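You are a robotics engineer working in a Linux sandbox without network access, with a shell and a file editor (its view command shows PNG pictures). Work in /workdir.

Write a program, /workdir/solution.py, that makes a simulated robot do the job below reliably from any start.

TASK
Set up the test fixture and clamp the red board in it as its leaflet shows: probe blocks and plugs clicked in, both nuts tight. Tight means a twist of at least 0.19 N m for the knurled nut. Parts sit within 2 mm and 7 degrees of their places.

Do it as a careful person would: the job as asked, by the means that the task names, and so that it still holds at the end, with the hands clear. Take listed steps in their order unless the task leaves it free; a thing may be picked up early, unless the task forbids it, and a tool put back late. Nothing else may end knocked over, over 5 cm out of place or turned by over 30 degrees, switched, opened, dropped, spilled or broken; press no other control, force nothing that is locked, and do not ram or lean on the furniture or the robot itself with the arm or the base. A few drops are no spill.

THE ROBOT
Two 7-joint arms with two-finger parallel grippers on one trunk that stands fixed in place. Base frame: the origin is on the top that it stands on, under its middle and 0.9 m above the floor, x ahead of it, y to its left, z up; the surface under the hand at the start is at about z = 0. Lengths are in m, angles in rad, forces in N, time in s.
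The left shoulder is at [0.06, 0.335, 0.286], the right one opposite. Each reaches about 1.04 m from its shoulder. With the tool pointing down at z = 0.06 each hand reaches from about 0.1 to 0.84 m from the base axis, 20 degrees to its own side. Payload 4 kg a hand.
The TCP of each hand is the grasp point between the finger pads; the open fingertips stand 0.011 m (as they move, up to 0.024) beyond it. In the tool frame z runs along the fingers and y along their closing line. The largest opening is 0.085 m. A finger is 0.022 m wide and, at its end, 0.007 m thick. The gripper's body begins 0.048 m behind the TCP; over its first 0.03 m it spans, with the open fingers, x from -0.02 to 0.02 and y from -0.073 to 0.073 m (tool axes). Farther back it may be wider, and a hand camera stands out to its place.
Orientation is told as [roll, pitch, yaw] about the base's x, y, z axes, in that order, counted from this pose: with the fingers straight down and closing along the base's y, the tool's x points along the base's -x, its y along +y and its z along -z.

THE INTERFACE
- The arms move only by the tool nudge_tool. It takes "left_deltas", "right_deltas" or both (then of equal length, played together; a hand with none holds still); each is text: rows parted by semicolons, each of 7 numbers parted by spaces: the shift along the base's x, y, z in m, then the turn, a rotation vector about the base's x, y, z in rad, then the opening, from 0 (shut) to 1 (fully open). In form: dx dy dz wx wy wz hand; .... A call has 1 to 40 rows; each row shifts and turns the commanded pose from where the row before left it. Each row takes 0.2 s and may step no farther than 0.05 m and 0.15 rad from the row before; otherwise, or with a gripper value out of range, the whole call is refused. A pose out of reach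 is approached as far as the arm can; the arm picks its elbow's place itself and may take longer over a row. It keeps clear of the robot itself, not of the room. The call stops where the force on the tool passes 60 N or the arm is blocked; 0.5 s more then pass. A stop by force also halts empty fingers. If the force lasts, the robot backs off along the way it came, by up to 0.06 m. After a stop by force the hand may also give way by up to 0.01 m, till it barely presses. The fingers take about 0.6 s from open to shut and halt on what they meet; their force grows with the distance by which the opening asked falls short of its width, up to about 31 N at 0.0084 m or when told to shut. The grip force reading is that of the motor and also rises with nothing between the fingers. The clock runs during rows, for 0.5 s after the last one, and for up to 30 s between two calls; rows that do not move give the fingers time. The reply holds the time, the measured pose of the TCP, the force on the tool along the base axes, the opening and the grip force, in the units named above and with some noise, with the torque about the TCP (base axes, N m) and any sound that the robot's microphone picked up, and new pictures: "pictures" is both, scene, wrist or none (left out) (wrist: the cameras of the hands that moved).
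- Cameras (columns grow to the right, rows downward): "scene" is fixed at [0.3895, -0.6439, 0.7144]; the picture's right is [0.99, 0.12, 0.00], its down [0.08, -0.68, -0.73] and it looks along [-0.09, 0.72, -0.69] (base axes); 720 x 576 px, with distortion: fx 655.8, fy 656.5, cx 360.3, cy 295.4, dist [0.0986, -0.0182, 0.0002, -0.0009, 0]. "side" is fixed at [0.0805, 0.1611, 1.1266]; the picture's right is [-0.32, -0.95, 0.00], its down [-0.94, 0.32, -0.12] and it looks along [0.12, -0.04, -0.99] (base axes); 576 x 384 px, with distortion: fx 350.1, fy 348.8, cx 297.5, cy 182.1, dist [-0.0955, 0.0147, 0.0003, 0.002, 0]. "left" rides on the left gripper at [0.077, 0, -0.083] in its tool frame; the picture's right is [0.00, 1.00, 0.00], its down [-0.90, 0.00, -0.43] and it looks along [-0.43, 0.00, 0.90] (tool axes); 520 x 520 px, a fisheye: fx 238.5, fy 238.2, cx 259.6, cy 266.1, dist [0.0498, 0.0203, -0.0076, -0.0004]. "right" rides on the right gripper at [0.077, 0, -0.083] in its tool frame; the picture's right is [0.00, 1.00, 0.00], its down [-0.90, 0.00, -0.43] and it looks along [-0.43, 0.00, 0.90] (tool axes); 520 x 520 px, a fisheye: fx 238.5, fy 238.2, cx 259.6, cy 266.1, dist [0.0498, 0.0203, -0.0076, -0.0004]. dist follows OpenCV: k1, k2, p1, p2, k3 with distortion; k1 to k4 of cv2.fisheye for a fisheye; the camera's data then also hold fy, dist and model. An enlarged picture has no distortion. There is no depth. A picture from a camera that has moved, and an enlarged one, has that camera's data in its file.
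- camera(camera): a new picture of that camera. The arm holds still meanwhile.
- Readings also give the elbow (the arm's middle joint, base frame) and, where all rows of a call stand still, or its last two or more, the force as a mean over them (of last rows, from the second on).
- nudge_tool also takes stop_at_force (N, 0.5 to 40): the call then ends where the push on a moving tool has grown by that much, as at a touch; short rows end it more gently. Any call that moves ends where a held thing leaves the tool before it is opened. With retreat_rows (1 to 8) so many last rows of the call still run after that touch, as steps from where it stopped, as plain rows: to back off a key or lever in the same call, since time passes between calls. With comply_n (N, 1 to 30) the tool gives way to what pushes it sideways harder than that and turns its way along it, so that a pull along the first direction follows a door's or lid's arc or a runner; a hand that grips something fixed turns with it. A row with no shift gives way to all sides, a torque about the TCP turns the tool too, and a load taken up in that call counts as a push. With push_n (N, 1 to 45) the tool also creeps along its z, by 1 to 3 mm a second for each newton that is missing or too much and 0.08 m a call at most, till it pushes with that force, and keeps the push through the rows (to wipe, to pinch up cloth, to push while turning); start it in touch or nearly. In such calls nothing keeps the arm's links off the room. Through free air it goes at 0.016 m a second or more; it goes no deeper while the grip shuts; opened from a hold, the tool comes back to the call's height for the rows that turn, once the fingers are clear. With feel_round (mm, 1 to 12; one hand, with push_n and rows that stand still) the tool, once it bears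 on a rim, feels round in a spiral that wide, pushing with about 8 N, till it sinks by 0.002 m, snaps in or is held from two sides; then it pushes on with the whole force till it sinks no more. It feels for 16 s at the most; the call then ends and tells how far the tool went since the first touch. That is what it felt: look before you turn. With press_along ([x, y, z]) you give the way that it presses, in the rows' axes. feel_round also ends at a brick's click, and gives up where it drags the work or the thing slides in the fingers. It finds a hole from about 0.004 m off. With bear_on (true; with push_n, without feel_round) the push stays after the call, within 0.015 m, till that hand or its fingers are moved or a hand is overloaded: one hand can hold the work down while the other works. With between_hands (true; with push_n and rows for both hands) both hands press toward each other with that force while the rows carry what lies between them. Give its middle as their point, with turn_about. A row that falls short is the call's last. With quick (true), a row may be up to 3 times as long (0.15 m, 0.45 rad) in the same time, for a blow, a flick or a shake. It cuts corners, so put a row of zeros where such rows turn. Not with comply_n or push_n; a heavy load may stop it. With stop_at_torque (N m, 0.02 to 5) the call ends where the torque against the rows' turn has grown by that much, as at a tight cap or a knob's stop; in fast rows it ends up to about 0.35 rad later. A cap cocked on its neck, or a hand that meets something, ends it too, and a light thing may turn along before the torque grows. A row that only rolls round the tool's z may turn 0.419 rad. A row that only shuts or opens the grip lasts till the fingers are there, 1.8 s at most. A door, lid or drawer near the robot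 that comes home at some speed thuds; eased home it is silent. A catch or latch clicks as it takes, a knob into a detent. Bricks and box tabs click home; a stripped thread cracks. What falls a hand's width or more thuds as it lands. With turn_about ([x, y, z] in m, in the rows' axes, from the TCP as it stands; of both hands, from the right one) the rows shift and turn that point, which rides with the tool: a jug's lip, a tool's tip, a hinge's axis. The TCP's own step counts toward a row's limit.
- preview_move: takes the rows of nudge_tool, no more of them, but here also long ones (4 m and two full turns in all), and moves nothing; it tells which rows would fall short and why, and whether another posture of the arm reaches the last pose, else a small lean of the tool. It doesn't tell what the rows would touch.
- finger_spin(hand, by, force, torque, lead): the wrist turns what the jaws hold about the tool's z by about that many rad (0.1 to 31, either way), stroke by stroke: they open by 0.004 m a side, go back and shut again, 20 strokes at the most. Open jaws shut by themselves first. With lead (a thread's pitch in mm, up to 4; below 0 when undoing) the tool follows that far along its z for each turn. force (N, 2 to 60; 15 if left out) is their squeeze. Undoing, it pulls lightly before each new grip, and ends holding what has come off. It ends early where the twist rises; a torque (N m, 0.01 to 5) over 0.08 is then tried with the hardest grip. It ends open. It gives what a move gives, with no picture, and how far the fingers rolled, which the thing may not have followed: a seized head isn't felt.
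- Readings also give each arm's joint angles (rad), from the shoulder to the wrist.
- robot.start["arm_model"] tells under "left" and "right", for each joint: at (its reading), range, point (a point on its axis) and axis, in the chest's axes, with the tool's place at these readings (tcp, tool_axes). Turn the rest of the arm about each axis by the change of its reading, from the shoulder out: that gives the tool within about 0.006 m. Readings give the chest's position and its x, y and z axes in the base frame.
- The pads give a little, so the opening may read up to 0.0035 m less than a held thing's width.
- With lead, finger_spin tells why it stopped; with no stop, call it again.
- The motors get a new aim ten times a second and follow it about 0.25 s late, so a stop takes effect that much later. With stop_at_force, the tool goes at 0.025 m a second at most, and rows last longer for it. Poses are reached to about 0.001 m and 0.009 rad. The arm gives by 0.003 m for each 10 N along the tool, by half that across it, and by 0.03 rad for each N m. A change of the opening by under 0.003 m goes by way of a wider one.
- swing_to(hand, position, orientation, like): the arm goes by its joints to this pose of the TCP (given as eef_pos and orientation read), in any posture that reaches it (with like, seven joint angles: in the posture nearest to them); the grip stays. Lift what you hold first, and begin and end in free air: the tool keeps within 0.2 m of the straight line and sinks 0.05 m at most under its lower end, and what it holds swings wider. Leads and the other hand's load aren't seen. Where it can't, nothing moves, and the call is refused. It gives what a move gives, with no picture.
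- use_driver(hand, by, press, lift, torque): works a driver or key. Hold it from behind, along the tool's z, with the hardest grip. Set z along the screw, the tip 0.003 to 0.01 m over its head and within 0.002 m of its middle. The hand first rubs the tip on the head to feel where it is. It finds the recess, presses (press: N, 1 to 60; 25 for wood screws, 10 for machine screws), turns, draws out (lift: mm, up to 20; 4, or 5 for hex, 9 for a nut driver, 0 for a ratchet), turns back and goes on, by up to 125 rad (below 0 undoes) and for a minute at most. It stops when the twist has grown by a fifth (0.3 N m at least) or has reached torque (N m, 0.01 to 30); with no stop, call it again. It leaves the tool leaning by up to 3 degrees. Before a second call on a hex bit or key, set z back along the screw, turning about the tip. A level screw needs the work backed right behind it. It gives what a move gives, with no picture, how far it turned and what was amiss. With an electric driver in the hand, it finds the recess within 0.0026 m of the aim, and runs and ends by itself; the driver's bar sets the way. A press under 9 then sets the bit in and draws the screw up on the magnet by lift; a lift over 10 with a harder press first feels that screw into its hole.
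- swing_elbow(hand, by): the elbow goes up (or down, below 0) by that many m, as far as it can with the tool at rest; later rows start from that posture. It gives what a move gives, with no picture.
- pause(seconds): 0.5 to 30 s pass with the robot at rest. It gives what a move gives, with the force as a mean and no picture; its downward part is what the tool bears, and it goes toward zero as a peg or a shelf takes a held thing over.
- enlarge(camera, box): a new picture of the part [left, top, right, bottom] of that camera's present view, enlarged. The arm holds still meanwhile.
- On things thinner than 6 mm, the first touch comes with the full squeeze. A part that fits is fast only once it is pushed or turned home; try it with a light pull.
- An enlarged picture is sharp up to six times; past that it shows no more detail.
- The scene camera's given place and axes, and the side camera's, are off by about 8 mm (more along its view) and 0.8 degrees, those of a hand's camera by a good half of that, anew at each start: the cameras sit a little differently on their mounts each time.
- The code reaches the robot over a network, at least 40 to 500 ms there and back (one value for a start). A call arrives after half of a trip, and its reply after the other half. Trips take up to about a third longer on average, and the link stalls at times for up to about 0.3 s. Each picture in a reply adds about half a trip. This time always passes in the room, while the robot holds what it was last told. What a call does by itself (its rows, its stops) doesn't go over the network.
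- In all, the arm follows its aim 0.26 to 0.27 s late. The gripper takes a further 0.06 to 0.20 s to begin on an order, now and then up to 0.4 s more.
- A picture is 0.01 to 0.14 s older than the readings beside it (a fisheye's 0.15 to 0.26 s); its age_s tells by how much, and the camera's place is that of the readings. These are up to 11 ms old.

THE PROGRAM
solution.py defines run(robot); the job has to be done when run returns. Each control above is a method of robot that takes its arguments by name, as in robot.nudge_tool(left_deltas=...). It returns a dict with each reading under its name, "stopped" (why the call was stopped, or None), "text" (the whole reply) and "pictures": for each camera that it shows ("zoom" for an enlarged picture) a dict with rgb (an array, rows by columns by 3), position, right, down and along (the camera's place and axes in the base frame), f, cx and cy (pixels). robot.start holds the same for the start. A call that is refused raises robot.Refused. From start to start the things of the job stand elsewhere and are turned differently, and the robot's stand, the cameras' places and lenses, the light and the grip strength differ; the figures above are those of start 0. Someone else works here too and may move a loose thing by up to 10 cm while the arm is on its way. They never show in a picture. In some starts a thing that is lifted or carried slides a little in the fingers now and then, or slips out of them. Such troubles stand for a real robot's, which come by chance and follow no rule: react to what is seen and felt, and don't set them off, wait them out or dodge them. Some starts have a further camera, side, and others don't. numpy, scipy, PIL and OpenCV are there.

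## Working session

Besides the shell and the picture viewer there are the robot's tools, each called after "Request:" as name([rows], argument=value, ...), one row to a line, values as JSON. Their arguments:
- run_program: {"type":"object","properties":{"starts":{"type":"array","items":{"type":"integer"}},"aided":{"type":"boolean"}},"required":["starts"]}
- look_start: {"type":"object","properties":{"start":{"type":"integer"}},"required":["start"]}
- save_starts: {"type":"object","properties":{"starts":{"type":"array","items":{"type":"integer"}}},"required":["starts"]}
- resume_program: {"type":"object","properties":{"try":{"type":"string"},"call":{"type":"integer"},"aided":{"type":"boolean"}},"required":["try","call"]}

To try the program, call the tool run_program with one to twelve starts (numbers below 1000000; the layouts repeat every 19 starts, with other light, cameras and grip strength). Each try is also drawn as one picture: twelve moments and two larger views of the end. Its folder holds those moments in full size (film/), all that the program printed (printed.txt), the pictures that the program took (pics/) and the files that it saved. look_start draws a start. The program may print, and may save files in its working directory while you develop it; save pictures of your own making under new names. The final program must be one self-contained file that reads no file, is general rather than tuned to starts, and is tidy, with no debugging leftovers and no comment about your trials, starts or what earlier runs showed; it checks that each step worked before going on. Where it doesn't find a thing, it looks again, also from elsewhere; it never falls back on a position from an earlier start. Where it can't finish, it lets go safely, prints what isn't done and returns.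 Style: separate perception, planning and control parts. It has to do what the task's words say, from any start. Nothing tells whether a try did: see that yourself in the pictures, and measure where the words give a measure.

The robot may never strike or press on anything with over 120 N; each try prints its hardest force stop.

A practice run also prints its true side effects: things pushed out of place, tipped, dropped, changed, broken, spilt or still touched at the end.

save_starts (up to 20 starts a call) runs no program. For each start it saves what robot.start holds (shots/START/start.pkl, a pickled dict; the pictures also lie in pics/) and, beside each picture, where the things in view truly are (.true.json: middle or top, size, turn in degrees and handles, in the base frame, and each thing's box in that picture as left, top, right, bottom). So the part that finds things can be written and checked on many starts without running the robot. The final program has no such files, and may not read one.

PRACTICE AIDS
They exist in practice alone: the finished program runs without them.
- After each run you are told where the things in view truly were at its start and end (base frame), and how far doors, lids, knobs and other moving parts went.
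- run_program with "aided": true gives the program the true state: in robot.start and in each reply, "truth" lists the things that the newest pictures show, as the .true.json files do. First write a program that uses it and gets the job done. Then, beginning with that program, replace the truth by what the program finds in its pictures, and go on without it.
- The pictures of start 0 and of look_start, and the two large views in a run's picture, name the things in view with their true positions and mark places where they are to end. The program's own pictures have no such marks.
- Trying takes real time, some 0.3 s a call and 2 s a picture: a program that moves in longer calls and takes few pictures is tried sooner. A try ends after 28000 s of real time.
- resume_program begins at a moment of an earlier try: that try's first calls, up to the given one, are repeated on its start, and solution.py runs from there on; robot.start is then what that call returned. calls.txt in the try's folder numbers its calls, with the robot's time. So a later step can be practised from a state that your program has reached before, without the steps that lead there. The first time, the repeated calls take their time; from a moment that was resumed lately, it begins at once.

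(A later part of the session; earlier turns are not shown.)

```bash
cd /workdir && cat src/c_view.py; cat dev/hooks.py dev/hooks_now.py dev/show.py dev/kept.py dev/ed.py dev/undef.py
```

```text
# ======================================================================================================================
# Perception: pictures, and fitting shapes to their edges
# ======================================================================================================================

def bench_white(rgb):
    """The colour of the bench, which is the largest bright thing in a wide picture."""
    pixels = rgb[::3, ::3].reshape(-1, 3).astype(np.float32)
    brightness = pixels.sum(1)
    low, high = np.percentile(brightness, [75, 92])
    return np.median(pixels[(brightness >= low) & (brightness <= high)], axis=0)


class View:
    """A picture with its camera.

    mount corrects the camera's given pose, cover lists the (shape, pose) pairs that may stand in front of things,
    white is the colour in which this camera shows the bench, and filled marks the pixels that hold something.
    """

    def __init__(self, picture, mount=np.eye(4), cover=(), white=None, filled=None):
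        left, _, right = np.linalg.svd(np.array([picture[k] for k in ("right", "down", "along")]).T)
        self.given = frame(picture["position"], left @ right)
        self.pose = self.given @ mount
        self.focal = np.array([picture["f"], picture.get("fy", picture["f"])])
        self.centre = np.array([picture["cx"], picture["cy"]])
        self.fisheye = np.array(picture["dist"], float) if picture.get("model") == "fisheye" else None
        self.rgb = picture["rgb"]
        self.cover = list(cover)
        self.white = bench_white(self.rgb) if white is None else white
        self.filled = np.ones(self.rgb.shape[:2], np.uint8) if filled is None else filled.astype(np.uint8)
        if self.fisheye is not None:
            self.filled = cv2.circle(0 * self.filled, self.centre.astype(int), int(0.55 * len(self.rgb)), 1, -1)
        self._tensors = {}

    @property
    def eye(self):
        return self.pose[:3, 3]

    def project(self, points):
        local = (points - self.eye) @ self.pose[:3, :3]
        if self.fisheye is None:
            return local[..., :2] / np.maximum(local[..., 2:], 1e-3) * self.focal + self.centre
        off = length_of(local[..., :2])[..., None] + 1e-12
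        angle = np.arctan2(off, local[..., 2:])
        bent = angle * np.polyval([*self.fisheye[::-1], 1], np.minimum(angle, 1.5) ** 2)
        return local[..., :2] / off * bent * self.focal + self.centre

    def rays(self, pixels):
        flat = (np.asarray(pixels, float) - self.centre) / self.focal
        if self.fisheye is None:
            return unit(np.concatenate([flat, np.ones_like(flat[..., :1])], -1)) @ self.pose[:3, :3].T
        angles = np.linspace(0, 1.5, 300)
        angle = np.interp(np.linalg.norm(flat, axis=-1, keepdims=True),
                          angles * np.polyval([*self.fisheye[::-1], 1], angles ** 2), angles)
        return np.concatenate([unit(flat) * np.sin(angle), np.cos(angle)], -1) @ self.pose[:3, :3].T

    def on_level(self, pixels, level):
        rays = self.rays(pixels)
        return self.eye + rays * ((level - self.eye[2]) / np.minimum(rays[..., 2:], -1e-3))

    def pixel_size(self, point):
        return np.linalg.norm(point - self.eye) / self.focal[0]

    def shows(self, points, margin=0.5 * MM):
        """Which points are inside the picture and not covered."""
        pixels = self.project(points)
        inside = (pixels > 3) & (pixels < np.array(self.rgb.shape[1::-1]) - 4)
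        shown = inside[..., 0] & inside[..., 1]
        shown[shown] = self.filled[tuple(pixels[shown].astype(int).T[::-1])] > 0
        for shape, pose in self.cover:
            back = inverse(pose)
            shown[shown] = ~shape.hides(apply(back, points[shown]), apply(back, self.eye), margin)
        return shown

    def around(self, point, radius):
        """The part of this view that shows a ball, with no more cover than may hide some of it."""
        ball = point + radius * np.array(list(itertools.product(np.linspace(-1, 1, 5), repeat=3)))
        pixels, size = self.project(ball), np.array(self.rgb.shape[1::-1])
        low = np.clip(pixels.min(0), 0, size - 16).astype(int)
        high = np.clip(pixels.max(0), low + 16, size).astype(int)
        part, window = copy.copy(self), np.s_[low[1]:high[1], low[0]:high[0]]
        part.rgb, part.filled, part.centre, part._tensors = self.rgb[window], self.filled[window], self.centre - low, {}
        part.cover = [(shape, pose) for shape, pose in self.cover
                      if shape.hides(apply(inverse(pose), ball), apply(inverse(pose), self.eye), radius / 4).any()]
        return part

    def sample(self, image, pixels):
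        flat = pixels.reshape(-1, pixels.shape[-2], 2).astype(np.float32, copy=False)
        values = cv2.remap(image, flat, None, cv2.INTER_LINEAR, borderMode=cv2.BORDER_REPLICATE)
        return values.reshape(*pixels.shape[:-1], *image.shape[2:])

    def colours(self, points):
        """Hue, saturation and brightness at the points, with the bench as white."""
        rgb = self.sample(cv2.blur(self.rgb, (3, 3)), self.project(points)) / self.white
        return cv2.cvtColor(rgb.reshape(-1, 1, 3).astype(np.float32), cv2.COLOR_RGB2HSV).reshape(rgb.shape)

    def tensor(self, blur):
        """Products of the colour gradients (xx, xy, yy) at this blur, and the contrast that counts as an edge."""
        if blur not in self._tensors:
            image = cv2.GaussianBlur(np.log(self.rgb.astype(np.float32) + 25), (0, 0), blur)
            gx, gy = (cv2.Sobel(image, -1, *order, scale=blur / 8) for order in ((1, 0), (0, 1)))
            products = np.dstack([dot(gx, gx), dot(gx, gy), dot(gy, gy)]) / 3
            noise = np.sqrt(np.percentile(products[::4, ::4, 0] + products[::4, ::4, 2], 30))
            self._tensors[blur] = products, max(0.008, 2.8 * noise)
        return self._tensors[blur]

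    def contrast(self, pixels, normals, blur):
        """The contrast across the normals at the pixels, in units of what counts as an edge."""
        products, threshold = self.tensor(blur)
        xx, xy, yy = np.moveaxis(self.sample(products, pixels), -1, 0)
        u, v = np.moveaxis(normals.astype(np.float32), -1, 0)
        across = np.maximum(xx * u * u + 2 * xy * u * v + yy * v * v, 0)
        return np.maximum(np.sqrt(across) - np.sqrt(np.maximum(xx + yy - across, 0)), 0) / threshold


class Outline:
    """The points of a shape's edges that a view shows, with the picture's edges that lie beside them."""

    def __init__(self, view, shape, pose):
        points, tangents = shape.edges(apply(inverse(pose), view.eye))
        shown = view.shows(apply(pose, points))
        self.view, self.points, self.share = view, points[shown], shown.mean()
        self.pixels = view.project(apply(pose, self.points))
        along = unit(view.project(apply(pose, self.points + 1e-4 * tangents[shown])) - self.pixels)
        self.normals = along[:, ::-1] * [1, -1]

    def probe(self, reach):
        """Finds the picture's edges within reach (in pixels) of each point: their offsets and their weights."""
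        blur = 1.0 if reach < 14 else 2.0
        steps = np.arange(-np.ceil(reach / blur) - 1, np.ceil(reach / blur) + 2) * blur
        profile = self.view.contrast(self.pixels[:, None] + steps[:, None] * self.normals[:, None],
                                     self.normals[:, None], blur)
        before, here, after = profile[:, :-2], profile[:, 1:-1], profile[:, 2:]
        self.offsets = steps[1:-1] + blur * np.clip(0.5 * (after - before) / np.maximum(2 * here - before - after, 1e-6), -1, 1)
        self.weights = np.where((here > before) & (here >= after), here ** 2 / (1 + here ** 2), 0)
        self.strengths = self.weights * (1 + 0.3 * np.log1p(here))

    def moved(self, pose):
        return dot(self.view.project(apply(pose, self.points)) - self.pixels, self.normals)

    def pull(self, pose, spread):
        """For each point, how far the picture's edges pull it along its normal, and how firmly."""
        misses = self.offsets - self.moved(pose)[:, None]
        shares = self.strengths * np.exp(-0.5 * (misses / spread) ** 2)
        total = shares.sum(1)
        return (shares * misses).sum(1) / (total + 1e-9), total / (total + 0.2)

    def support(self, spread):
        return (self.weights * np.exp(-0.5 * (self.offsets / spread) ** 2)).max(1)


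@dataclass
class Fit:
    """A fitted pose, the share of the shape's edges that the pictures bear out, and how many points were in view."""
    pose: np.ndarray
    score: float = 0.0
    count: int = 0


def outlines(views, shape, pose):
    return [o for o in (Outline(view, shape, pose) for view in views) if len(o.points) >= 8]


def nudged(shape, pose, step):
    """The pose shifted by step[:3] and turned about the shape's middle by step[3:]."""
    middle, rotation = apply(pose, shape.middle), turn(step[3:])
    return frame(middle + step[:3] + rotation @ (pose[:3, 3] - middle), rotation @ pose[:3, :3])


def rate(views, shape, pose):
    supports = [np.zeros(0)]
    for outline in outlines(views, shape, pose):
        spread = max(0.9, 0.3 * MM / outline.view.pixel_size(apply(pose, shape.middle)))
        outline.probe(min(13.0, 3 * spread))
        supports.append(outline.support(spread))
    supports = np.concatenate(supports)
    return Fit(pose, supports.sum() / (len(supports) + 5), len(supports))


def refine(views, shape, pose, freedom, reach=2 * MM, axes=np.eye(3)):
    """Fits the shape to the edges in the views, starting within reach of the pose.

    freedom gives the likely size of its shifts along, and of its turns about, the three axes.
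    """
    basis = np.kron(np.eye(2), axes) * freedom
    step, start = np.zeros(6), pose
    for size in (reach / 2, reach / 5, 0.15 * MM):
        found = outlines(views, shape, pose)
        spreads, slopes = [], []
        trials = [nudged(shape, start, basis @ (step + 0.01 * e)) for e in np.eye(6)]
        for outline in found:
            spreads.append(max(0.8, size / outline.view.pixel_size(apply(pose, shape.middle))))
            outline.probe(3 * spreads[-1])
            slopes.append(np.array([outline.moved(trial) / 0.01 for trial in trials]).T)
        for _ in range(4):
            normal, right = np.eye(6), -step
            for outline, spread, slope in zip(found, spreads, slopes):
                pull, firmness = outline.pull(pose, spread)
                weighted = slope.T * firmness * min(1, 40 / len(pull)) / spread ** 2
                normal, right = normal + weighted @ slope, right + weighted @ pull
            step = step + np.linalg.solve(normal, right)
            pose = nudged(shape, start, basis @ step)
    return rate(views, shape, pose)


def slide(views, shape, pose, steps, grain):
    """Scores the pose shifted by each of the steps, which are about grain apart."""
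    total, count = np.zeros(len(steps)), 5
    for outline in outlines(views, shape, pose):
        middle = apply(pose, shape.middle)
        every = max(1, len(outline.points) // 50)
        blur = min((1.0, 2.0, 4.0), key=lambda b: abs(b - 0.5 * grain / outline.view.pixel_size(middle)))
        if grain > 5 * MM:
            pixels = outline.view.project(apply(pose, outline.points[::every]) + steps[:, None])
        else:
            moves = outline.view.project(middle + steps) - outline.view.project(middle)
            pixels = outline.pixels[::every].astype(np.float32) + moves[:, None].astype(np.float32)
        contrast = outline.view.contrast(pixels, outline.normals[::every], blur) * outline.view.sample(outline.view.filled, pixels)
        total += (contrast ** 2 / (2 + contrast ** 2)).sum(1)
        count += contrast.shape[1]
    return total / count


def grid(reach, grain, first=X, second=Y):
    line = np.arange(-round(reach / grain), round(reach / grain) + 1) * grain
    return np.array([a * first + b * second for a in line for b in line if np.hypot(a, b) <= reach + grain / 2])
"""development hooks, exec'd after the program: logging, overlays, checkpoints, truth-based survey"""
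import time,pickle,re,sys,os,json,traceback
sys.path[:0]=['/workdir/dev','/workdir']
np.set_printoptions(precision=2,suppress=True,linewidth=170)
_out=open('out.txt','w',buffering=1); _t0=time.time(); _S={'n':0,'t':0,'k':0}
def log(*a): print(f"[{_S['n']} {_S['t']:.0f}s]",*a,file=_out)
def mm(v): return np.round(np.asarray(v)*1000,1)
def dpose(a,b): return f"{mm(a[:3,3]-b[:3,3])} {np.round(np.degrees(turn_vector(a[:3,:3]@b[:3,:3].T)),1)}"
_plain=re.compile(r"^(t|(left|right)_(eef_pos|orientation|contact_force|torque|grip_width|gripper_force|joint angles|elbow|mean force)|chest \w+|(left|right) joints allow.*):")
class Spy:
    def __init__(s,r): s.r=r; s.start=r.start; s.Refused=r.Refused; s.truth=r.start.get('truth')
    def __getattr__(s,name):
        f=getattr(s.r,name)
        def call(**kw):
            _S['n']+=1
            r=f(**kw); _S['t']=r.get('t',_S['t'])
            if r.get('truth'): s.truth=r['truth']
            if name not in('enlarge','camera'):
                side=kw.get('hand') or ('left' if 'left_deltas' in kw else 'right')
                extra=[l for l in r['text'].split('\n') if not _plain.match(l)]
                o={k:v for k,v in kw.items() if 'deltas' not in k}
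                if VERBOSE or extra or r['stopped']:
                    n=kw.get(side+'_deltas','').count(';')+1
                    log('   ',name[:6],side[0],n,o or '',mm(r.get(side+'_eef_pos',0)),'F',r.get(side+'_contact_force'),'w',r.get(side+'_grip_width'),*( [r.get(side+'_joint angles')] if n>6 or extra else []),' | '.join(extra).replace('; the commanded pose is now the measured one',''))
            return r
        return call
def overlay(tag,views,shape,pose):
    for v in views:
        im=np.clip((v.rgb/255.)**0.7*270,0,255).astype(np.uint8)
        for u in Outline(v,shape,pose).pixels: cv2.circle(im,(int(u[0]*16),int(u[1]*16)),14,(0,255,0),-1,cv2.LINE_AA,4)
        _S['k']+=1; cv2.imwrite(f"o{_S['k']:03d}_{tag}.jpg",im[...,::-1])
def wrap(owner,name,after=None,before=None):
    f=owner[name] if isinstance(owner,dict) else getattr(owner,name)
    def g(*a,**k):
        if before: before(*a,**k)
        r=f(*a,**k)
        if after: after(r,*a,**k)
        return r
    if isinstance(owner,dict): owner[name]=g
    else: setattr(owner,name,g)
G=globals()
exec(open('/workdir/dev/hooks_now.py').read())
VERBOSE=False
KINDS={'plug':PLUG,'nut':NUT,'pin':PIN,'plate':PLATE,'block':BLOCK,'board':BOARD,'sleeve':SLEEVE,'post':POST}
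KNAME={v:k for k,v in KINDS.items()}
FURN=[LEAFLET,BIN,SPOOL,LARGE_TRAY,SMALL_TRAY,LEAFLET_STAND,BENCH]
def pack(v):
    return dict(given=v.given,pose=v.pose,focal=v.focal,centre=v.centre,fisheye=v.fisheye,white=v.white,png=cv2.imencode('.png',v.rgb)[1],
                cover=[(s.boxes,s.rounds,p) for s,p in v.cover])
def keep(tag,views,**kw):
    _S['k']+=1; pickle.dump(dict(views=[pack(v) for v in views],n=_S['n'],**kw),open(f"v{_S['k']:03d}_{tag}.pkl",'wb')); return f"v{_S['k']:03d}"
def r2(x): return round(float(x),2)
wrap(G,'calibrate',lambda r,groups,f:log('calib',[(mm(m[:3,3]),mm(turn_vector(m[:3,:3]))) for m in r[0]],dpose(r[1],f),'n',r[2]))
def _conf(r,views,kind,colour,pose):
    log('  confirm',keep('confirm',views,kind=KNAME[kind],colour=colour,pose=pose,fit=r.pose),r2(r.score),'last',r2(rate(views[1:],kind.shape,r.pose).score),dpose(r.pose,pose),'at',mm(apply(r.pose,kind.shape.middle)),'tilt',round(np.degrees(tilt(r.pose))))
wrap(G,'confirm',_conf)
_fit_held=fit_held
def _held(r,view,kind,pose,tool,sag):
    free=_fit_held(view,kind,pose,tool,3*MM)
    log('  held',keep('held',[view],kind=KNAME[kind],pose=pose,tool=tool,fit=r.pose),r2(r.score),r.count,dpose(inverse(tool)@r.pose,inverse(tool)@pose),'| free',r2(free.score),dpose(inverse(tool)@free.pose,inverse(tool)@pose))
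wrap(G,'fit_held',_held)
def _fix(r,views,pose,reach):
    log('  fixture',keep('fixture',views,pose=pose,fit=r.pose),r2(r.score),r.count,dpose(r.pose,pose))
wrap(G,'fit_fixture',_fix)
def _seated(r,view,kind,fixture,seat):
    log('  seated?',KNAME[kind],r2(r.score),r.count,dpose(r.pose,seat))
wrap(G,'fit_seated',_seated)
def _plan(r,world,part,busy):
    if r is None: return log('PLAN',part.name,None)
    log('PLAN',part.name,'LR'[world.arms.index(r.arm)],'seat' if r.seating else 'STAGE',r2(r.cost),'lean',round(np.degrees(np.arccos(-r.pick[2,2]))),round(np.degrees(np.arccos(-(r.goal@r.grip.tool)[2,2]))),'w',mm(r.grip.width),'short',mm(r.grip.short),f'real {time.time()-_t0:.0f}')
wrap(World,'plan',_plan)
def _drive0(job,hand,part,home,feel): _S['d0']=hand.pose
wrap(Job,'drive',lambda r,job,hand,part,home,feel:log('  drive',r,'from',dpose(_S['d0'],home),'to',dpose(hand.pose,home)),_drive0)
wrap(Job,'take',lambda r,job,hand,part,grip:log('  took w',mm(hand.width),'of',mm(grip.width),dpose(hand.held[1],inverse(grip.tool))))
wrap(World,'note',lambda r,world,s:log('NOTE',[(KNAME[x.sort[0]],x.sort[1],r2(x.belief)) for x in s],'lost',[p.name for p in world.lost()]))
_tinit=Trouble.__init__
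def _trouble(self,*a): _tinit(self,*a); log('TROUBLE',*a)
Trouble.__init__=_trouble
def checkpoint(job,part):
    w=job.world
    d=dict(fixture=w.fixture,middle=w.middle,area=w.area,doubts=w.doubts,eyes=job.eyes,busy=job.hands.index(job.busy),
           furn=[(FURN.index(s),p) for s,p in w.furnishings],parts=[{k:getattr(p,k) for k in('pose','place','fast','seated','searches')} for p in w.parts],
           hands=[{k:getattr(h,k) for k in('mount','calibrated','opening','gripped')} for h in job.hands])
    pickle.dump(d,open(f"ck{_S['n']}.pkl",'wb'))
wrap(Job,'fit',lambda r,job,part:log('SEATED' if part.seated else 'again',part.name),checkpoint)
_run=run
def run(robot):
    spy=Spy(robot)
    try:
        if RESUME:
            folder=os.path.dirname(RESUME); ck=pickle.load(open(RESUME,'rb')); _S['n']=int(re.findall(r'ck(\d+)',RESUME)[0])
            spy.start=pickle.load(open(folder+'/start.pkl','rb')); pickle.dump(spy.start,open('start.pkl','wb'))
            def survey(job):
                w=job.world; r=spy.pause(seconds=0.5)
                w.fixture,w.middle,w.area,w.doubts,job.eyes,job.busy=ck['fixture'],ck['middle'],ck['area'],ck['doubts'],ck['eyes'],job.hands[ck['busy']]
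                w.furnishings=[(FURN[k],p) for k,p in ck['furn']]
                for p,d in zip(w.parts,ck['parts']): p.__dict__.update(d)
                for h,d in zip(job.hands,ck['hands']): h.__dict__.update(d); h.read(r)
                w.all=w.parts
            Job.survey=survey
            _fit=Job.fit
            Job.fit=lambda job,part: None if part.seated else _fit(job,part)
        else: pickle.dump(dict(robot.start),open('start.pkl','wb'))
        _run(spy)
    except Exception: log(traceback.format_exc()); print('EXCEPTION')
    log('END',f'real {time.time()-_t0:.0f}')
"""compact view of a try's log: show.py <folder glob> [from call] [to call] | odd"""
import sys,re,glob
def tidy(l):
    l=l.replace('array','').replace('-0. ','0 ').replace(' 0. ',' 0 ')
    l=re.sub(r"\{'push_n': ([\d.]+), 'press_along': \[0, 0, -1\](?:, 'feel_round': (\d))?\}",r'push\1 f\2',l)
    l=re.sub(r"\{'hand': '\w+', ",'{',l)
    if '-j' not in sys.argv: l=re.sub(r"\[(-?[\d.]+, ){6}-?[\d.]+\] ",'',l)
    l=re.sub(r"the (left|right) tool went since the first touch",'went',l).replace('it sank and bears again, or is held from two sides','SANK').replace('stopped in row','row').replace('nudge_ ','')
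    l=re.sub(r' +',' ',l).replace('[ ','[').replace(' ]',']')
    return l.strip()[:330]
args=[a for a in sys.argv[1:] if a!='-j']
for f in sorted(glob.glob(f'/workdir/runs/{args[0]}/out.txt')):
    print('==',f.split('/')[-2]); L=open(f).read().splitlines()
    if len(args)>1 and args[1]=='odd':
        for i,l in enumerate(L):
            if re.search(r'TROUBLE|\] again|drive False|STAGE|None|Trace|Error|thud|left the tool|reach|END|crack',l) and not (i and 'calib' in L[i-1]): print(tidy(l)[:170])
    elif len(args)>1 and not args[1].isdigit():
        for l in L:
            if re.search(args[1],l): print(tidy(l))
    else:
        a,b=(int(x) for x in (args[1:]+[0,99999][len(args)-1:])[:2])
        for l in L:
            m=re.match(r'\[(\d+) ',l)
            if not m or a<=int(m[1])<=b: print(tidy(l))
"""loads the views that the hooks kept (development only)"""
from lib import *
import pickle,glob,re
np.set_printoptions(precision=2,suppress=True,linewidth=200)
def mm(v): return np.round(np.asarray(v)*1000,1)
def dpose(a,b): return f"{mm(a[:3,3]-b[:3,3])} {np.round(np.degrees(turn_vector(a[:3,:3]@b[:3,:3].T)),1)}"
KN={'plug':PLUG,'nut':NUT,'pin':PIN,'plate':PLATE,'block':BLOCK,'board':BOARD,'sleeve':SLEEVE,'post':POST}
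KNAME={v:k for k,v in KN.items()}
def cover_shape(b,r):
    for k in KN.values():
        if len(b)==len(k.shape.boxes) and len(r)==len(k.shape.rounds) and np.allclose(b,k.shape.boxes,atol=1e-3) and np.allclose(r,k.shape.rounds,atol=1e-3): return k.shape
    if not len(b)+len(r): return Shape(panes=[(0,0,0,1,1,1)])
    return Shape(boxes=b/MM,rounds=r/MM,pitch=50)
def unpack(d):
    g=d['given']; pic=dict(position=g[:3,3],right=g[:3,0],down=g[:3,1],along=g[:3,2],f=d['focal'][0],fy=d['focal'][1],cx=d['centre'][0],cy=d['centre'][1],rgb=cv2.imdecode(d['png'],1))
    if d['fisheye'] is not None: pic.update(model='fisheye',dist=d['fisheye'])
    v=View(pic,cover=[(cover_shape(b,r),p) for b,r,p in d['cover']],white=d['white']); v.pose=d['pose']; return v
def load(f):
    if not f.endswith('.pkl'):
        run,k=f.split(':'); f=glob.glob(f'/workdir/runs/{run.replace("_","_start")}/v{int(k):03d}_*.pkl')[0]
    d=pickle.load(open(f,'rb')); d['views']=[unpack(v) for v in d['views']]; d['file']=f
    d['tag']=f.split('/')[-2].replace('start','')+':'+f.split('/')[-1][1:4]
    if 'kind' in d: d['kind']=KN[d['kind']]
    return d
def drawn(v,items,size=400,label=''):
    im=np.clip((v.rgb/max(v.white.max(),np.percentile(v.rgb,98)))**0.75*235,0,255).astype(np.uint8); k=size/len(im); im=cv2.resize(im,(size,size),interpolation=cv2.INTER_AREA)
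    for (shape,pose),c in zip(items,[(0,255,0),(255,0,255),(0,160,255)]):
        for u in Outline(v,shape,pose).pixels: cv2.circle(im,(int(((u[0]+.5)*k-.5)*16),int(((u[1]+.5)*k-.5)*16)),15,c,-1,cv2.LINE_AA,4)
    cv2.putText(im,label,(3,14),0,0.45,(255,255,0),1,cv2.LINE_AA); return im
def sheet(ims,cols=3,name='/workdir/dev/a.png'):
    ims=list(ims)+[0*ims[0]]*(-len(ims)%cols)
    cv2.imwrite(name,np.vstack([np.hstack(ims[i:i+cols]) for i in range(0,len(ims),cols)])[...,::-1])
if __name__=='__main__':
    import sys; ims=[]
    for a in sys.argv[1:]:
        d=load(a); shape=d['kind'].shape if 'kind' in d else FIXTURE
        ims+=[drawn(v,[(shape,d['fit']),(shape,d['pose'])],label=d['tag']) for v in d['views']]
    sheet(ims)
def sub(f,a,b,n=1):
    f='/workdir/src/'+f if '/' not in f else f
    s=open(f).read(); assert s.count(a)==n,(f,a,s.count(a)); open(f,'w').write(s.replace(a,b))
def block(f,start,end,new):
    """replaces from the line that begins with start up to (not including) the one that begins with end"""
    f='/workdir/src/'+f; s=open(f).read(); assert s.count(start)==1,(start,s.count(start)); i=s.index(start); j=s.index(end,i+1) if end else len(s)
    open(f,'w').write(s[:i]+new+s[j:])
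"""lists global names that are used but not defined, and defined but not used"""
import ast,builtins,glob,symtable
src=''.join(open(f).read() for f in sorted(glob.glob('/workdir/src/*.py')))
top=symtable.symtable(src,'s','exec'); defined={s.get_name() for s in top.get_symbols() if s.is_assigned() or s.is_imported() or s.is_namespace()}
used=set()
def walk(t):
    for s in t.get_symbols():
        if s.is_referenced() and (t is top or s.is_global()): used.add(s.get_name())
    if t.get_type()=='function':
        un=[s.get_name() for s in t.get_symbols() if s.is_local() and not s.is_referenced() and s.get_name() not in('_','self','.0') and not any(s.get_name() in c.get_identifiers() for c in t.get_children())]
        if un: print('unused in',t.get_name(),un)
    for c in t.get_children(): walk(c)
walk(top)
print('undefined',sorted(used-defined-set(dir(builtins)))); print('unused',sorted(defined-used))
tree=ast.parse(src); attrs={n.attr for n in ast.walk(tree) if isinstance(n,ast.Attribute) and isinstance(n.ctx,ast.Load)}
for c in tree.body:
    if isinstance(c,ast.ClassDef):
        for f in c.body:
            if isinstance(f,ast.FunctionDef) and f.name not in attrs and not f.name.startswith('__'): print('unused method',c.name,f.name)
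print('long lines',[i+1 for i,l in enumerate(src.splitlines()) if len(l)>130])
```

```bash
cd /workdir && python3 dev/show.py '016_start0' | cut -c1-230 | sed -n 1,150p
```

```text
== 016_start0
[68 43s] calib [(([5.6, 0.3, -1.8]), ([-2.2, 0.3, 6.8])), (([1.7, -0.2, 6.6]), ([-3.2, 1.8, 0.4]))] [8.1 0.3 0] [0 0 -0.] n 7
[68 43s] NOTE [('block', 'red', 0.68), ('nut', 'yellow', 0.66), ('block', 'blue', 0.66), ('nut', 'yellow', 0.63), ('block', 'yellow', 0.59), ('sleeve', 'black', 0.58), ('sleeve', 'black', 0.57), ('board', 'red', 0.56), ('pin', 'st
[68 43s] PLAN red probe block L seat 0.22 lean 0 0 w 15.8 short 0 real 273
[78 91s] calib [(([1.9, 2. , -2.7]), ([5.5, 12.6, -5.2]))] [-0.4 0.1 0] [0. 0 0.9] n 5
[78 91s] again red probe block
[78 91s] PLAN red probe block L seat 0.22 lean 0 0 w 15.8 short 0 real 321
[82 98s] confirm v001 0.66 last 0.9 [-0.3 -1.5 0] [0. 0 0.6] at [499.5 57.8 9.5] tilt 0
[85 103s] took w 16.1 of 15.8 [-0.7 0 -0.2] [0. 0 0.]
[87 106s] fixture v002 0.81 226 [-0.3 -1.6 1.2] [0.1 0.1 0.1]
[88 106s] held v003 0.78 69 [-0.6 -1. 0.1] [0.1 -0.4 -0.3] | free 0.82 [-1.3 -1.1 1.2] [0 -0.5 -0.2]
[90 110s] l 5 push25 f3 [399.1 153.3 61.2] F [0.1, -0.3, 0.9] w 0.0161 went: [-0.0003, -0.0002, -0.0007] | heard: snap | row 5 (left hand): SANK
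[90 110s] drive True from [0.5 -0.2 9.9] [-0.4 0.2 0.1] to [-0.2 -0.9 -0.6] [-0.6 0 0.1]
[93 112s] fixture v004 0.75 161 [0. 0.2 0.7] [0.1 0.1 -0.1]
[93 112s] seated? block 0.83 102 [0.9 -0.3 -1.4] [-0.6 -0.7 0.5]
[93 112s] SEATED red probe block
[93 112s] PLAN yellow probe block L seat 0.45 lean 0 0 w 15.8 short 0 real 352
[97 118s] confirm v005 0.58 last 0.41 [-1.4 1.3 0] [0 0 0.9] at [242.2 91.1 9.5] tilt 0
[100 123s] took w 16.0 of 15.8 [0.3 0 -0.1] [0. 0 0.]
[102 128s] fixture v006 0.86 198 [-1. -0.3 1.2] [0.2 0.1 0.6]
[103 128s] held v007 0.77 70 [-1.1 -1. 0.1] [0.1 -0.2 -0.1] | free 0.84 [-2.2 -1. 1.5] [0.1 -0.9 -0.1]
[105 132s] l 5 push25 f3 [398.9 105. 61.5] F [0.4, -0.1, 0.5] w 0.016 went: [-0.0002, -0.0001, -0.0008] | heard: snap | row 5 (left hand): SANK
[105 132s] drive True from [0.2 -0.3 10.4] [-0.2 -0.1 -0.3] to [-0.4 -0.7 -0.4] [-0.4 -0.2 -0.3]
[108 134s] fixture v008 0.76 141 [0.2 0.6 0.9] [0.2 0 -0.6]
[108 134s] seated? block 0.83 103 [0.7 -0.2 -1.1] [-0.5 -0.5 0.5]
[108 134s] SEATED yellow probe block
[108 134s] PLAN blue probe block R seat 0.25 lean 0 0 w 15.8 short 0 real 389
[120 155s] calib [(([0.3, 0.5, 5.9]), ([-4. , 5.9, -1.3]))] [1.1 2.4 0] [0 0 -1.5] n 5
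[120 155s] again blue probe block
[120 155s] PLAN blue probe block R seat 0.25 lean 0 0 w 15.8 short 0 real 419
[125 166s] confirm v009 0.76 last 0.84 [-0.7 -0.1 0] [0 0 0.2] at [213. 147.4 9.5] tilt 0
[129 172s] took w 16.4 of 15.8 [-0.7 0 -0.4] [0. 0 0.]
[131 176s] fixture v010 0.82 261 [0.6 0.1 0.2] [0 0 0.3]
[132 176s] held v011 0.79 72 [-0.7 0.6 0] [0.3 -1.7 -0.1] | free 0.83 [-1.4 0.6 1.4] [0.3 -1.1 0]
[134 180s] r 5 push25 f3 [361. 154. 64.8] F [0.4, -0.6, 0.9] w 0.0163 went: [0.0004, -0.0002, -0.0008] | heard: snap | row 5 (right hand): SANK
[134 180s] drive True from [-0.8 0.2 9.6] [-0.2 0.1 -0.2] to [0.1 -0.2 2.2] [-0.7 0.4 -0.1]
[137 183s] fixture v012 0.66 166 [-0.2 -0.3 -0.5] [-0.1 -0.1 -0.2]
[137 183s] seated? block 0.89 94 [0.3 0 -0.6] [0 -0.3 -0.1]
[137 183s] SEATED blue probe block
[137 183s] PLAN orange probe block R seat 1.26 lean 18 18 w 29.7 short 0 real 457
[141 193s] confirm v013 0.76 last 0.8 [-1.8 0.7 -0.1] [2. 1.7 -0.1] at [78.1 245.2 9.3] tilt 3
[144 198s] TROUBLE the fingers missed it
[146 201s] PLAN orange probe block R seat 2.2 lean 21 18 w 29.7 short 0 real 478
[150 206s] confirm v014 0.0 last 0.05 [-3.8 7.3 0.1] [-1.9 -1.8 4.5] at [74. 252.8 9.5] tilt 0
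[150 206s] TROUBLE it is not where it was
[168 237s] NOTE [('block', 'orange', 0.42)] lost []
[168 237s] PLAN orange probe block L seat 2.09 lean 35 36 w 15.8 short 0 real 535
[169 240s] TROUBLE there is no clear route for the left hand
[169 240s] PLAN orange probe block R seat 2.29 lean 32 27 w 29.7 short 0 real 540
[174 253s] confirm v015 0.78 last 0.68 [10.3 0.6 5.3] [-3.2 -4.2 -1.4] at [7.2 249.7 9.5] tilt 0
[174 253s] again orange probe block
[174 253s] PLAN orange probe block R seat 2.86 lean 27 27 w 29.7 short 0 real 559
[178 258s] confirm v016 0.9 last 0.89 [-0.3 -0.2 0] [0. 0 0.] at [6.9 249.5 9.5] tilt 0
[181 263s] took w 30.0 of 29.7 [0.4 0 -0.5] [0. 0 0.]
[183 268s] fixture v017 0.63 222 [-0.2 0.6 -0.2] [0 -0.1 -0.3]
[184 268s] held v018 0.88 60 [-0.2 0 -0.1] [0.1 -0.8 -0.2] | free 0.88 [-1. 0 1.6] [0.2 1.1 -0.2]
[186 272s] r 5 push25 f3 [368.2 105.9 63.9] F [-0.4, -0.5, 0.1] w 0.03 went: [-0.0001, -0.0002, -0.0006] | heard: snap | row 5 (right hand): SANK
[186 272s] drive True from [-0.6 -0.3 10.7] [0.2 0.1 0.1] to [-0.6 -0.4 0] [0.1 -0.5 0.1]
[189 274s] fixture v019 0.72 109 [-0.1 -0.3 -2.7] [0 -0.2 0]
[189 274s] seated? block 0.85 82 [-0.3 0.3 2.1] [0.5 -0.3 0]
[189 274s] again orange probe block
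[189 274s] PLAN orange probe block R seat 0.21 lean 1 0 w 15.8 short 0 real 598
[194 282s] confirm v020 0.9 last 0.88 [0.8 0 0.1] [0.5 -0.2 -0.3] at [362.1 107.1 37.9] tilt 1
[194 282s] SEATED orange probe block
[194 282s] PLAN front locating pin R seat 0.38 lean 18 18 w 12.0 short 0 real 611
[200 296s] confirm v021 0.63 last 0.38 [-0.9 -0.8 0] [0. 0 0.] at [186.8 432.4 14.3] tilt 0
[203 301s] took w 12.1 of 12.0 [-0.5 0 0.7] [0. 0 0.]
[206 306s] fixture v022 0.76 256 [-0.7 -0.4 0.3] [0.1 0.1 0.1]
[207 306s] held v023 0.7 84 [-2.5 0.6 0.8] [0.6 0.5 -0.2] | free 0.72 [-3. 0.5 1.9] [0.6 1.2 -0.2]
[209 315s] r 5 push10 f3 [348.7 184.9 63.8] F [0.1, -0.8, 1.2] w 0.0121 went: [0.0008, 0.0012, 0.0] | row 5 (right hand): SANK
[209 315s] drive True from [-0.9 0.8 11.5] [0.2 0.2 -0.2] to [-0.6 2.9 -1.8] [-0.2 0.6 -0.2]
[213 319s] fixture v024 0.69 167 [-0.2 0.6 -0.4] [0 0.1 -0.2]
[213 319s] seated? pin 0.51 128 [0 -0.2 -0.8] [-0.6 0 0]
[213 319s] SEATED front locating pin
[213 319s] PLAN back locating pin R seat 0.25 lean 9 9 w 12.0 short 0 real 671
[217 326s] confirm v025 0.79 last 0.68 [-0.7 0.8 0] [0 0 -0.] at [522.2 251.2 14.3] tilt 0
[220 331s] took w 12.1 of 12.0 [0.2 0 0.6] [0. 0 0.]
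[222 335s] fixture v026 0.69 225 [-0.1 0 0.2] [0.2 0 -0.1]
[223 335s] held v027 0.75 55 [-1.5 0.9 -0.2] [-0.3 -1.8 -0.1] | free 0.75 [-2.6 0.8 1.5] [-0.2 -1.1 0]
[225 345s] r 5 push10 f3 [412.6 71.1 63.4] F [0.4, 0.8, 0.7] w 0.0121 went: [-0.0007, -0.0011, 0.0] | row 5 (right hand): SANK
[225 345s] drive True from [-0.2 0.6 12.2] [0.5 -0.1 0.2] to [-0.9 0 -1.6] [1.6 -0.7 0.9]
[228 348s] fixture v028 0.64 182 [-0.3 -0.3 0.2] [0.2 0.1 0.1]
[228 348s] seated? pin 0.72 111 [-0.7 -0.6 -2.9] [-0.2 0.1 0]
[228 348s] again back locating pin
[228 348s] PLAN back locating pin R seat 0.35 lean 16 18 w 12.0 short 0 real 726
[232 356s] confirm v029 0.77 last 0.78 [1.1 -0.6 0.7] [0.5 1.2 0] at [412.6 74.8 41.9] tilt 2
[232 356s] SEATED back locating pin
[232 356s] PLAN back support post R seat 0.12 lean 0 0 w 12.0 short 0 real 739
[236 361s] confirm v030 0.63 last 0.62 [-0.5 0.8 0] [0 0 0.] at [520.1 100.6 11.8] tilt 0
[239 366s] took w 11.9 of 12.0 [1.1 0 -0.9] [0. 0 0.]
[241 369s] fixture v031 0.78 206 [0.9 -0.3 0.8] [-0.1 0.1 0.2]
[242 369s] held v032 0.69 37 [-1.1 0.6 0] [0.4 -0.3 0] | free 0.77 [-3.5 0.6 4.] [0.3 1.1 0]
[244 373s] r 5 push10 f3 [412.1 185.4 60.3] F [0.0, -1.3, 0.7] w 0.0119 went: [-0.0002, -0.0001, -0.0059] | row 5 (right hand): SANK
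[244 373s] drive True from [0.3 0.1 11.8] [-0.2 0 -0.2] to [0.1 -0.3 -1.7] [-0.3 0.2 -0.2]
[247 376s] fixture v033 0.62 134 [-0.2 -0.3 -0.8] [-0.1 -0.1 0]
[247 376s] seated? post 0.72 96 [0.4 0.2 -1.9] [0.1 1.5 0]
[247 376s] again back support post
[247 376s] PLAN back support post R seat 0.41 lean 17 18 w 12.0 short 0 real 773
[251 382s] confirm v034 0.79 last 0.78 [-1. 2.9 0.5] [7.6 1.5 -0.1] at [412.2 187.9 39.] tilt 7
[254 386s] took w 11.9 of 12.0 [0.4 0 0.2] [0. 0 0.]
[256 389s] fixture v035 0.88 121 [-0.2 -0.1 0.1] [0. 0 0.]
[257 389s] held v036 0.53 29 [-0.5 0.2 -0.1] [0 -1.1 0] | free 0.56 [-2.3 0.1 1.1] [0 -2.6 0]
[260 402s] r 5 push10 f3 [410.6 183.8 63.5] F [-0.7, 1.0, 0.3] w 0.0119 went: [-0.0012, -0.0016, -0.0002] | row 5 (right hand): SANK
[260 402s] drive True from [-0.4 -0.5 10.5] [0.5 -0.2 0] to [-1.1 -1.2 -1.6] [2.7 -1.4 0.1]
[263 404s] fixture v037 0.73 137 [0.1 -0.3 -0.5] [0 0 -0.]
[263 404s] seated? post 0.76 58 [0.9 -0.8 -3.5] [0 0.5 0]
[263 404s] again back support post
[263 404s] PLAN back support post R seat 0.4 lean 21 18 w 12.0 short 0 real 821
[267 408s] confirm v038 0.75 last 0.8 [-1.2 2.2 0.6] [5.4 3.6 0.3] at [411.7 187.7 39.2] tilt 8
[270 413s] took w 11.8 of 12.0 [-1.4 0 0.7] [0. 0 0.]
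[272 416s] fixture v039 0.87 137 [0. 0.1 0.1] [0 0.1 0]
[273 416s] held v040 0.63 28 [-2.1 0.8 -0.7] [0 -4.8 0] | free 0.77 [-4.2 0.7 2.2] [0 -4.5 0]
[275 426s] r 5 push10 f3 [410.8 183.3 64.9] F [0.1, 0.0, 0.5] w 0.0119 went: [-0.0007, -0.0022, 0.0] | row 5 (right hand): SANK
[275 426s] drive True from [-0.9 -0.9 10.8] [-0.4 0.1 -0.2] to [-1.1 -2.5 -1.4] [2.3 -0.7 0.2]
[278 430s] fixture v041 0.69 95 [0 -0.2 -0.5] [0. 0.1 0]
[278 430s] seated? post 0.77 57 [0.9 -0.3 -3.5] [0.6 0.6 0]
[278 430s] again back support post
[278 430s] PLAN back support post R seat 0.28 lean 7 9 w 12.0 short 0 real 867
[282 435s] confirm v042 0.79 last 0.78 [-0.2 1.8 0.7] [0.9 1.6 0.1] at [412.2 187. 39.6] tilt 3
[282 435s] SEATED back support post
[282 435s] PLAN front support post R seat 0.21 lean 9 9 w 12.0 short 0 real 875
[286 440s] confirm v043 0.59 last 0.52 [-0.7 -0.1 0] [0. 0 0.] at [122.9 143.3 11.8] tilt 0
[289 445s] took w 12.2 of 12.0 [-0.8 0 1.2] [0. 0 0.]
[291 448s] fixture v044 0.7 181 [-0.1 -0.2 0] [0 0 0.]
[292 448s] held v045 0.79 38 [-0.8 0.7 -0.1] [0.1 -1.8 0] | free 0.8 [-2.6 0.6 2.6] [0 -0.9 0]
[294 453s] r 5 push10 f3 [349.2 76.6 63.9] F [-0.9, -0.5, 0.9] w 0.0122 went: [-0.0002, 0.0, -0.0071] | row 5 (right hand): SANK
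[294 453s] drive True from [0.1 0.9 12.4] [-0.4 0.4 0.1] to [0.5 -0.1 -1.8] [-0.8 0.6 0.1]
[297 456s] fixture v046 0.61 113 [-0.1 0.1 -0.4] [0 0.1 0.2]
[297 456s] seated? post 0.72 90 [0.8 0 -3.1] [0.4 0.2 0]
[297 456s] again front support post
[297 456s] PLAN front support post R seat 0.49 lean 19 18 w 12.0 short 0 real 909
[301 460s] confirm v047 0.82 last 0.83 [-0.1 0.7 0.8] [1. -0.6 0] at [348.7 74.7 39.3] tilt 0
[301 460s] SEATED front support post
[301 460s] PLAN red board R seat 0.34 lean 10 0 w 20.5 short 0 real 917
[305 464s] confirm v048 0.68 last 0.61 [-0.2 -0.3 1.8] [0.7 1.1 -0.2] at [162.5 -23.8 13.5] tilt 8
[308 469s] took w 21.8 of 20.5 [-1.1 0 0.2] [0. 0 0.]
[310 473s] fixture v049 0.8 277 [-0.2 0.4 -0.3] [0 0 -0.1]
[311 473s] held v050 0.64 251 [0.1 0.8 -0.1] [-0.3 -0.1 0.1] | free 0.64 [0.2 0.9 -0.2] [-0.3 0 0.1]
[313 492s] r 5 push8 f3 [381.2 130.6 81.] F [-2.4, 2.0, 6.0] w 0.0218 went: [0.0005, -0.0012, -0.0002]
[313 492s] drive True from [0.6 0.7 9.1] [-0.4 0.1 -0.1] to [1.5 -0.2 -0.2] [0.1 0 -0.9]
[316 495s] fixture v051 0.78 340 [0.1 -0.4 -0.1] [0 0.1 0.1]
[316 495s] seated? board 0.71 294 [0.1 0.3 -0.1] [-0.1 0 -0.2]
[316 495s] SEATED red board
[316 495s] PLAN left stop sleeve R seat 0.06 lean 0 0 w 17.8 short 0 real 993
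[320 502s] confirm v052 0.88 last 0.79 [-0.6 0.4 0] [0 0 -0.] at [211.5 212.1 19.9] tilt 0
[323 506s] took w 17.7 of 17.8 [-0.7 0 -0.4] [0. 0 0.]
[325 510s] fixture v053 0.68 297 [0.1 -0.1 0.7] [-0.1 0.1 0.1]
[326 510s] held v054 0.67 54 [0.5 0.7 0] [-0.1 -1.1 0] | free 0.74 [-0.8 0.6 2.6] [0.1 0.2 0]
[328 523s] r 5 push8 f3 [380.1 221.3 76.2] F [0.1, 0.8, 0.8] w 0.0168 went: [-0.0003, -0.0011, -0.0004] | row 5 (right hand): SANK
[328 523s] drive True from [0.5 1.1 62.3] [0 0 0.] to [-0.3 0.2 -0.4] [0.9 -0.5 0.8]
```

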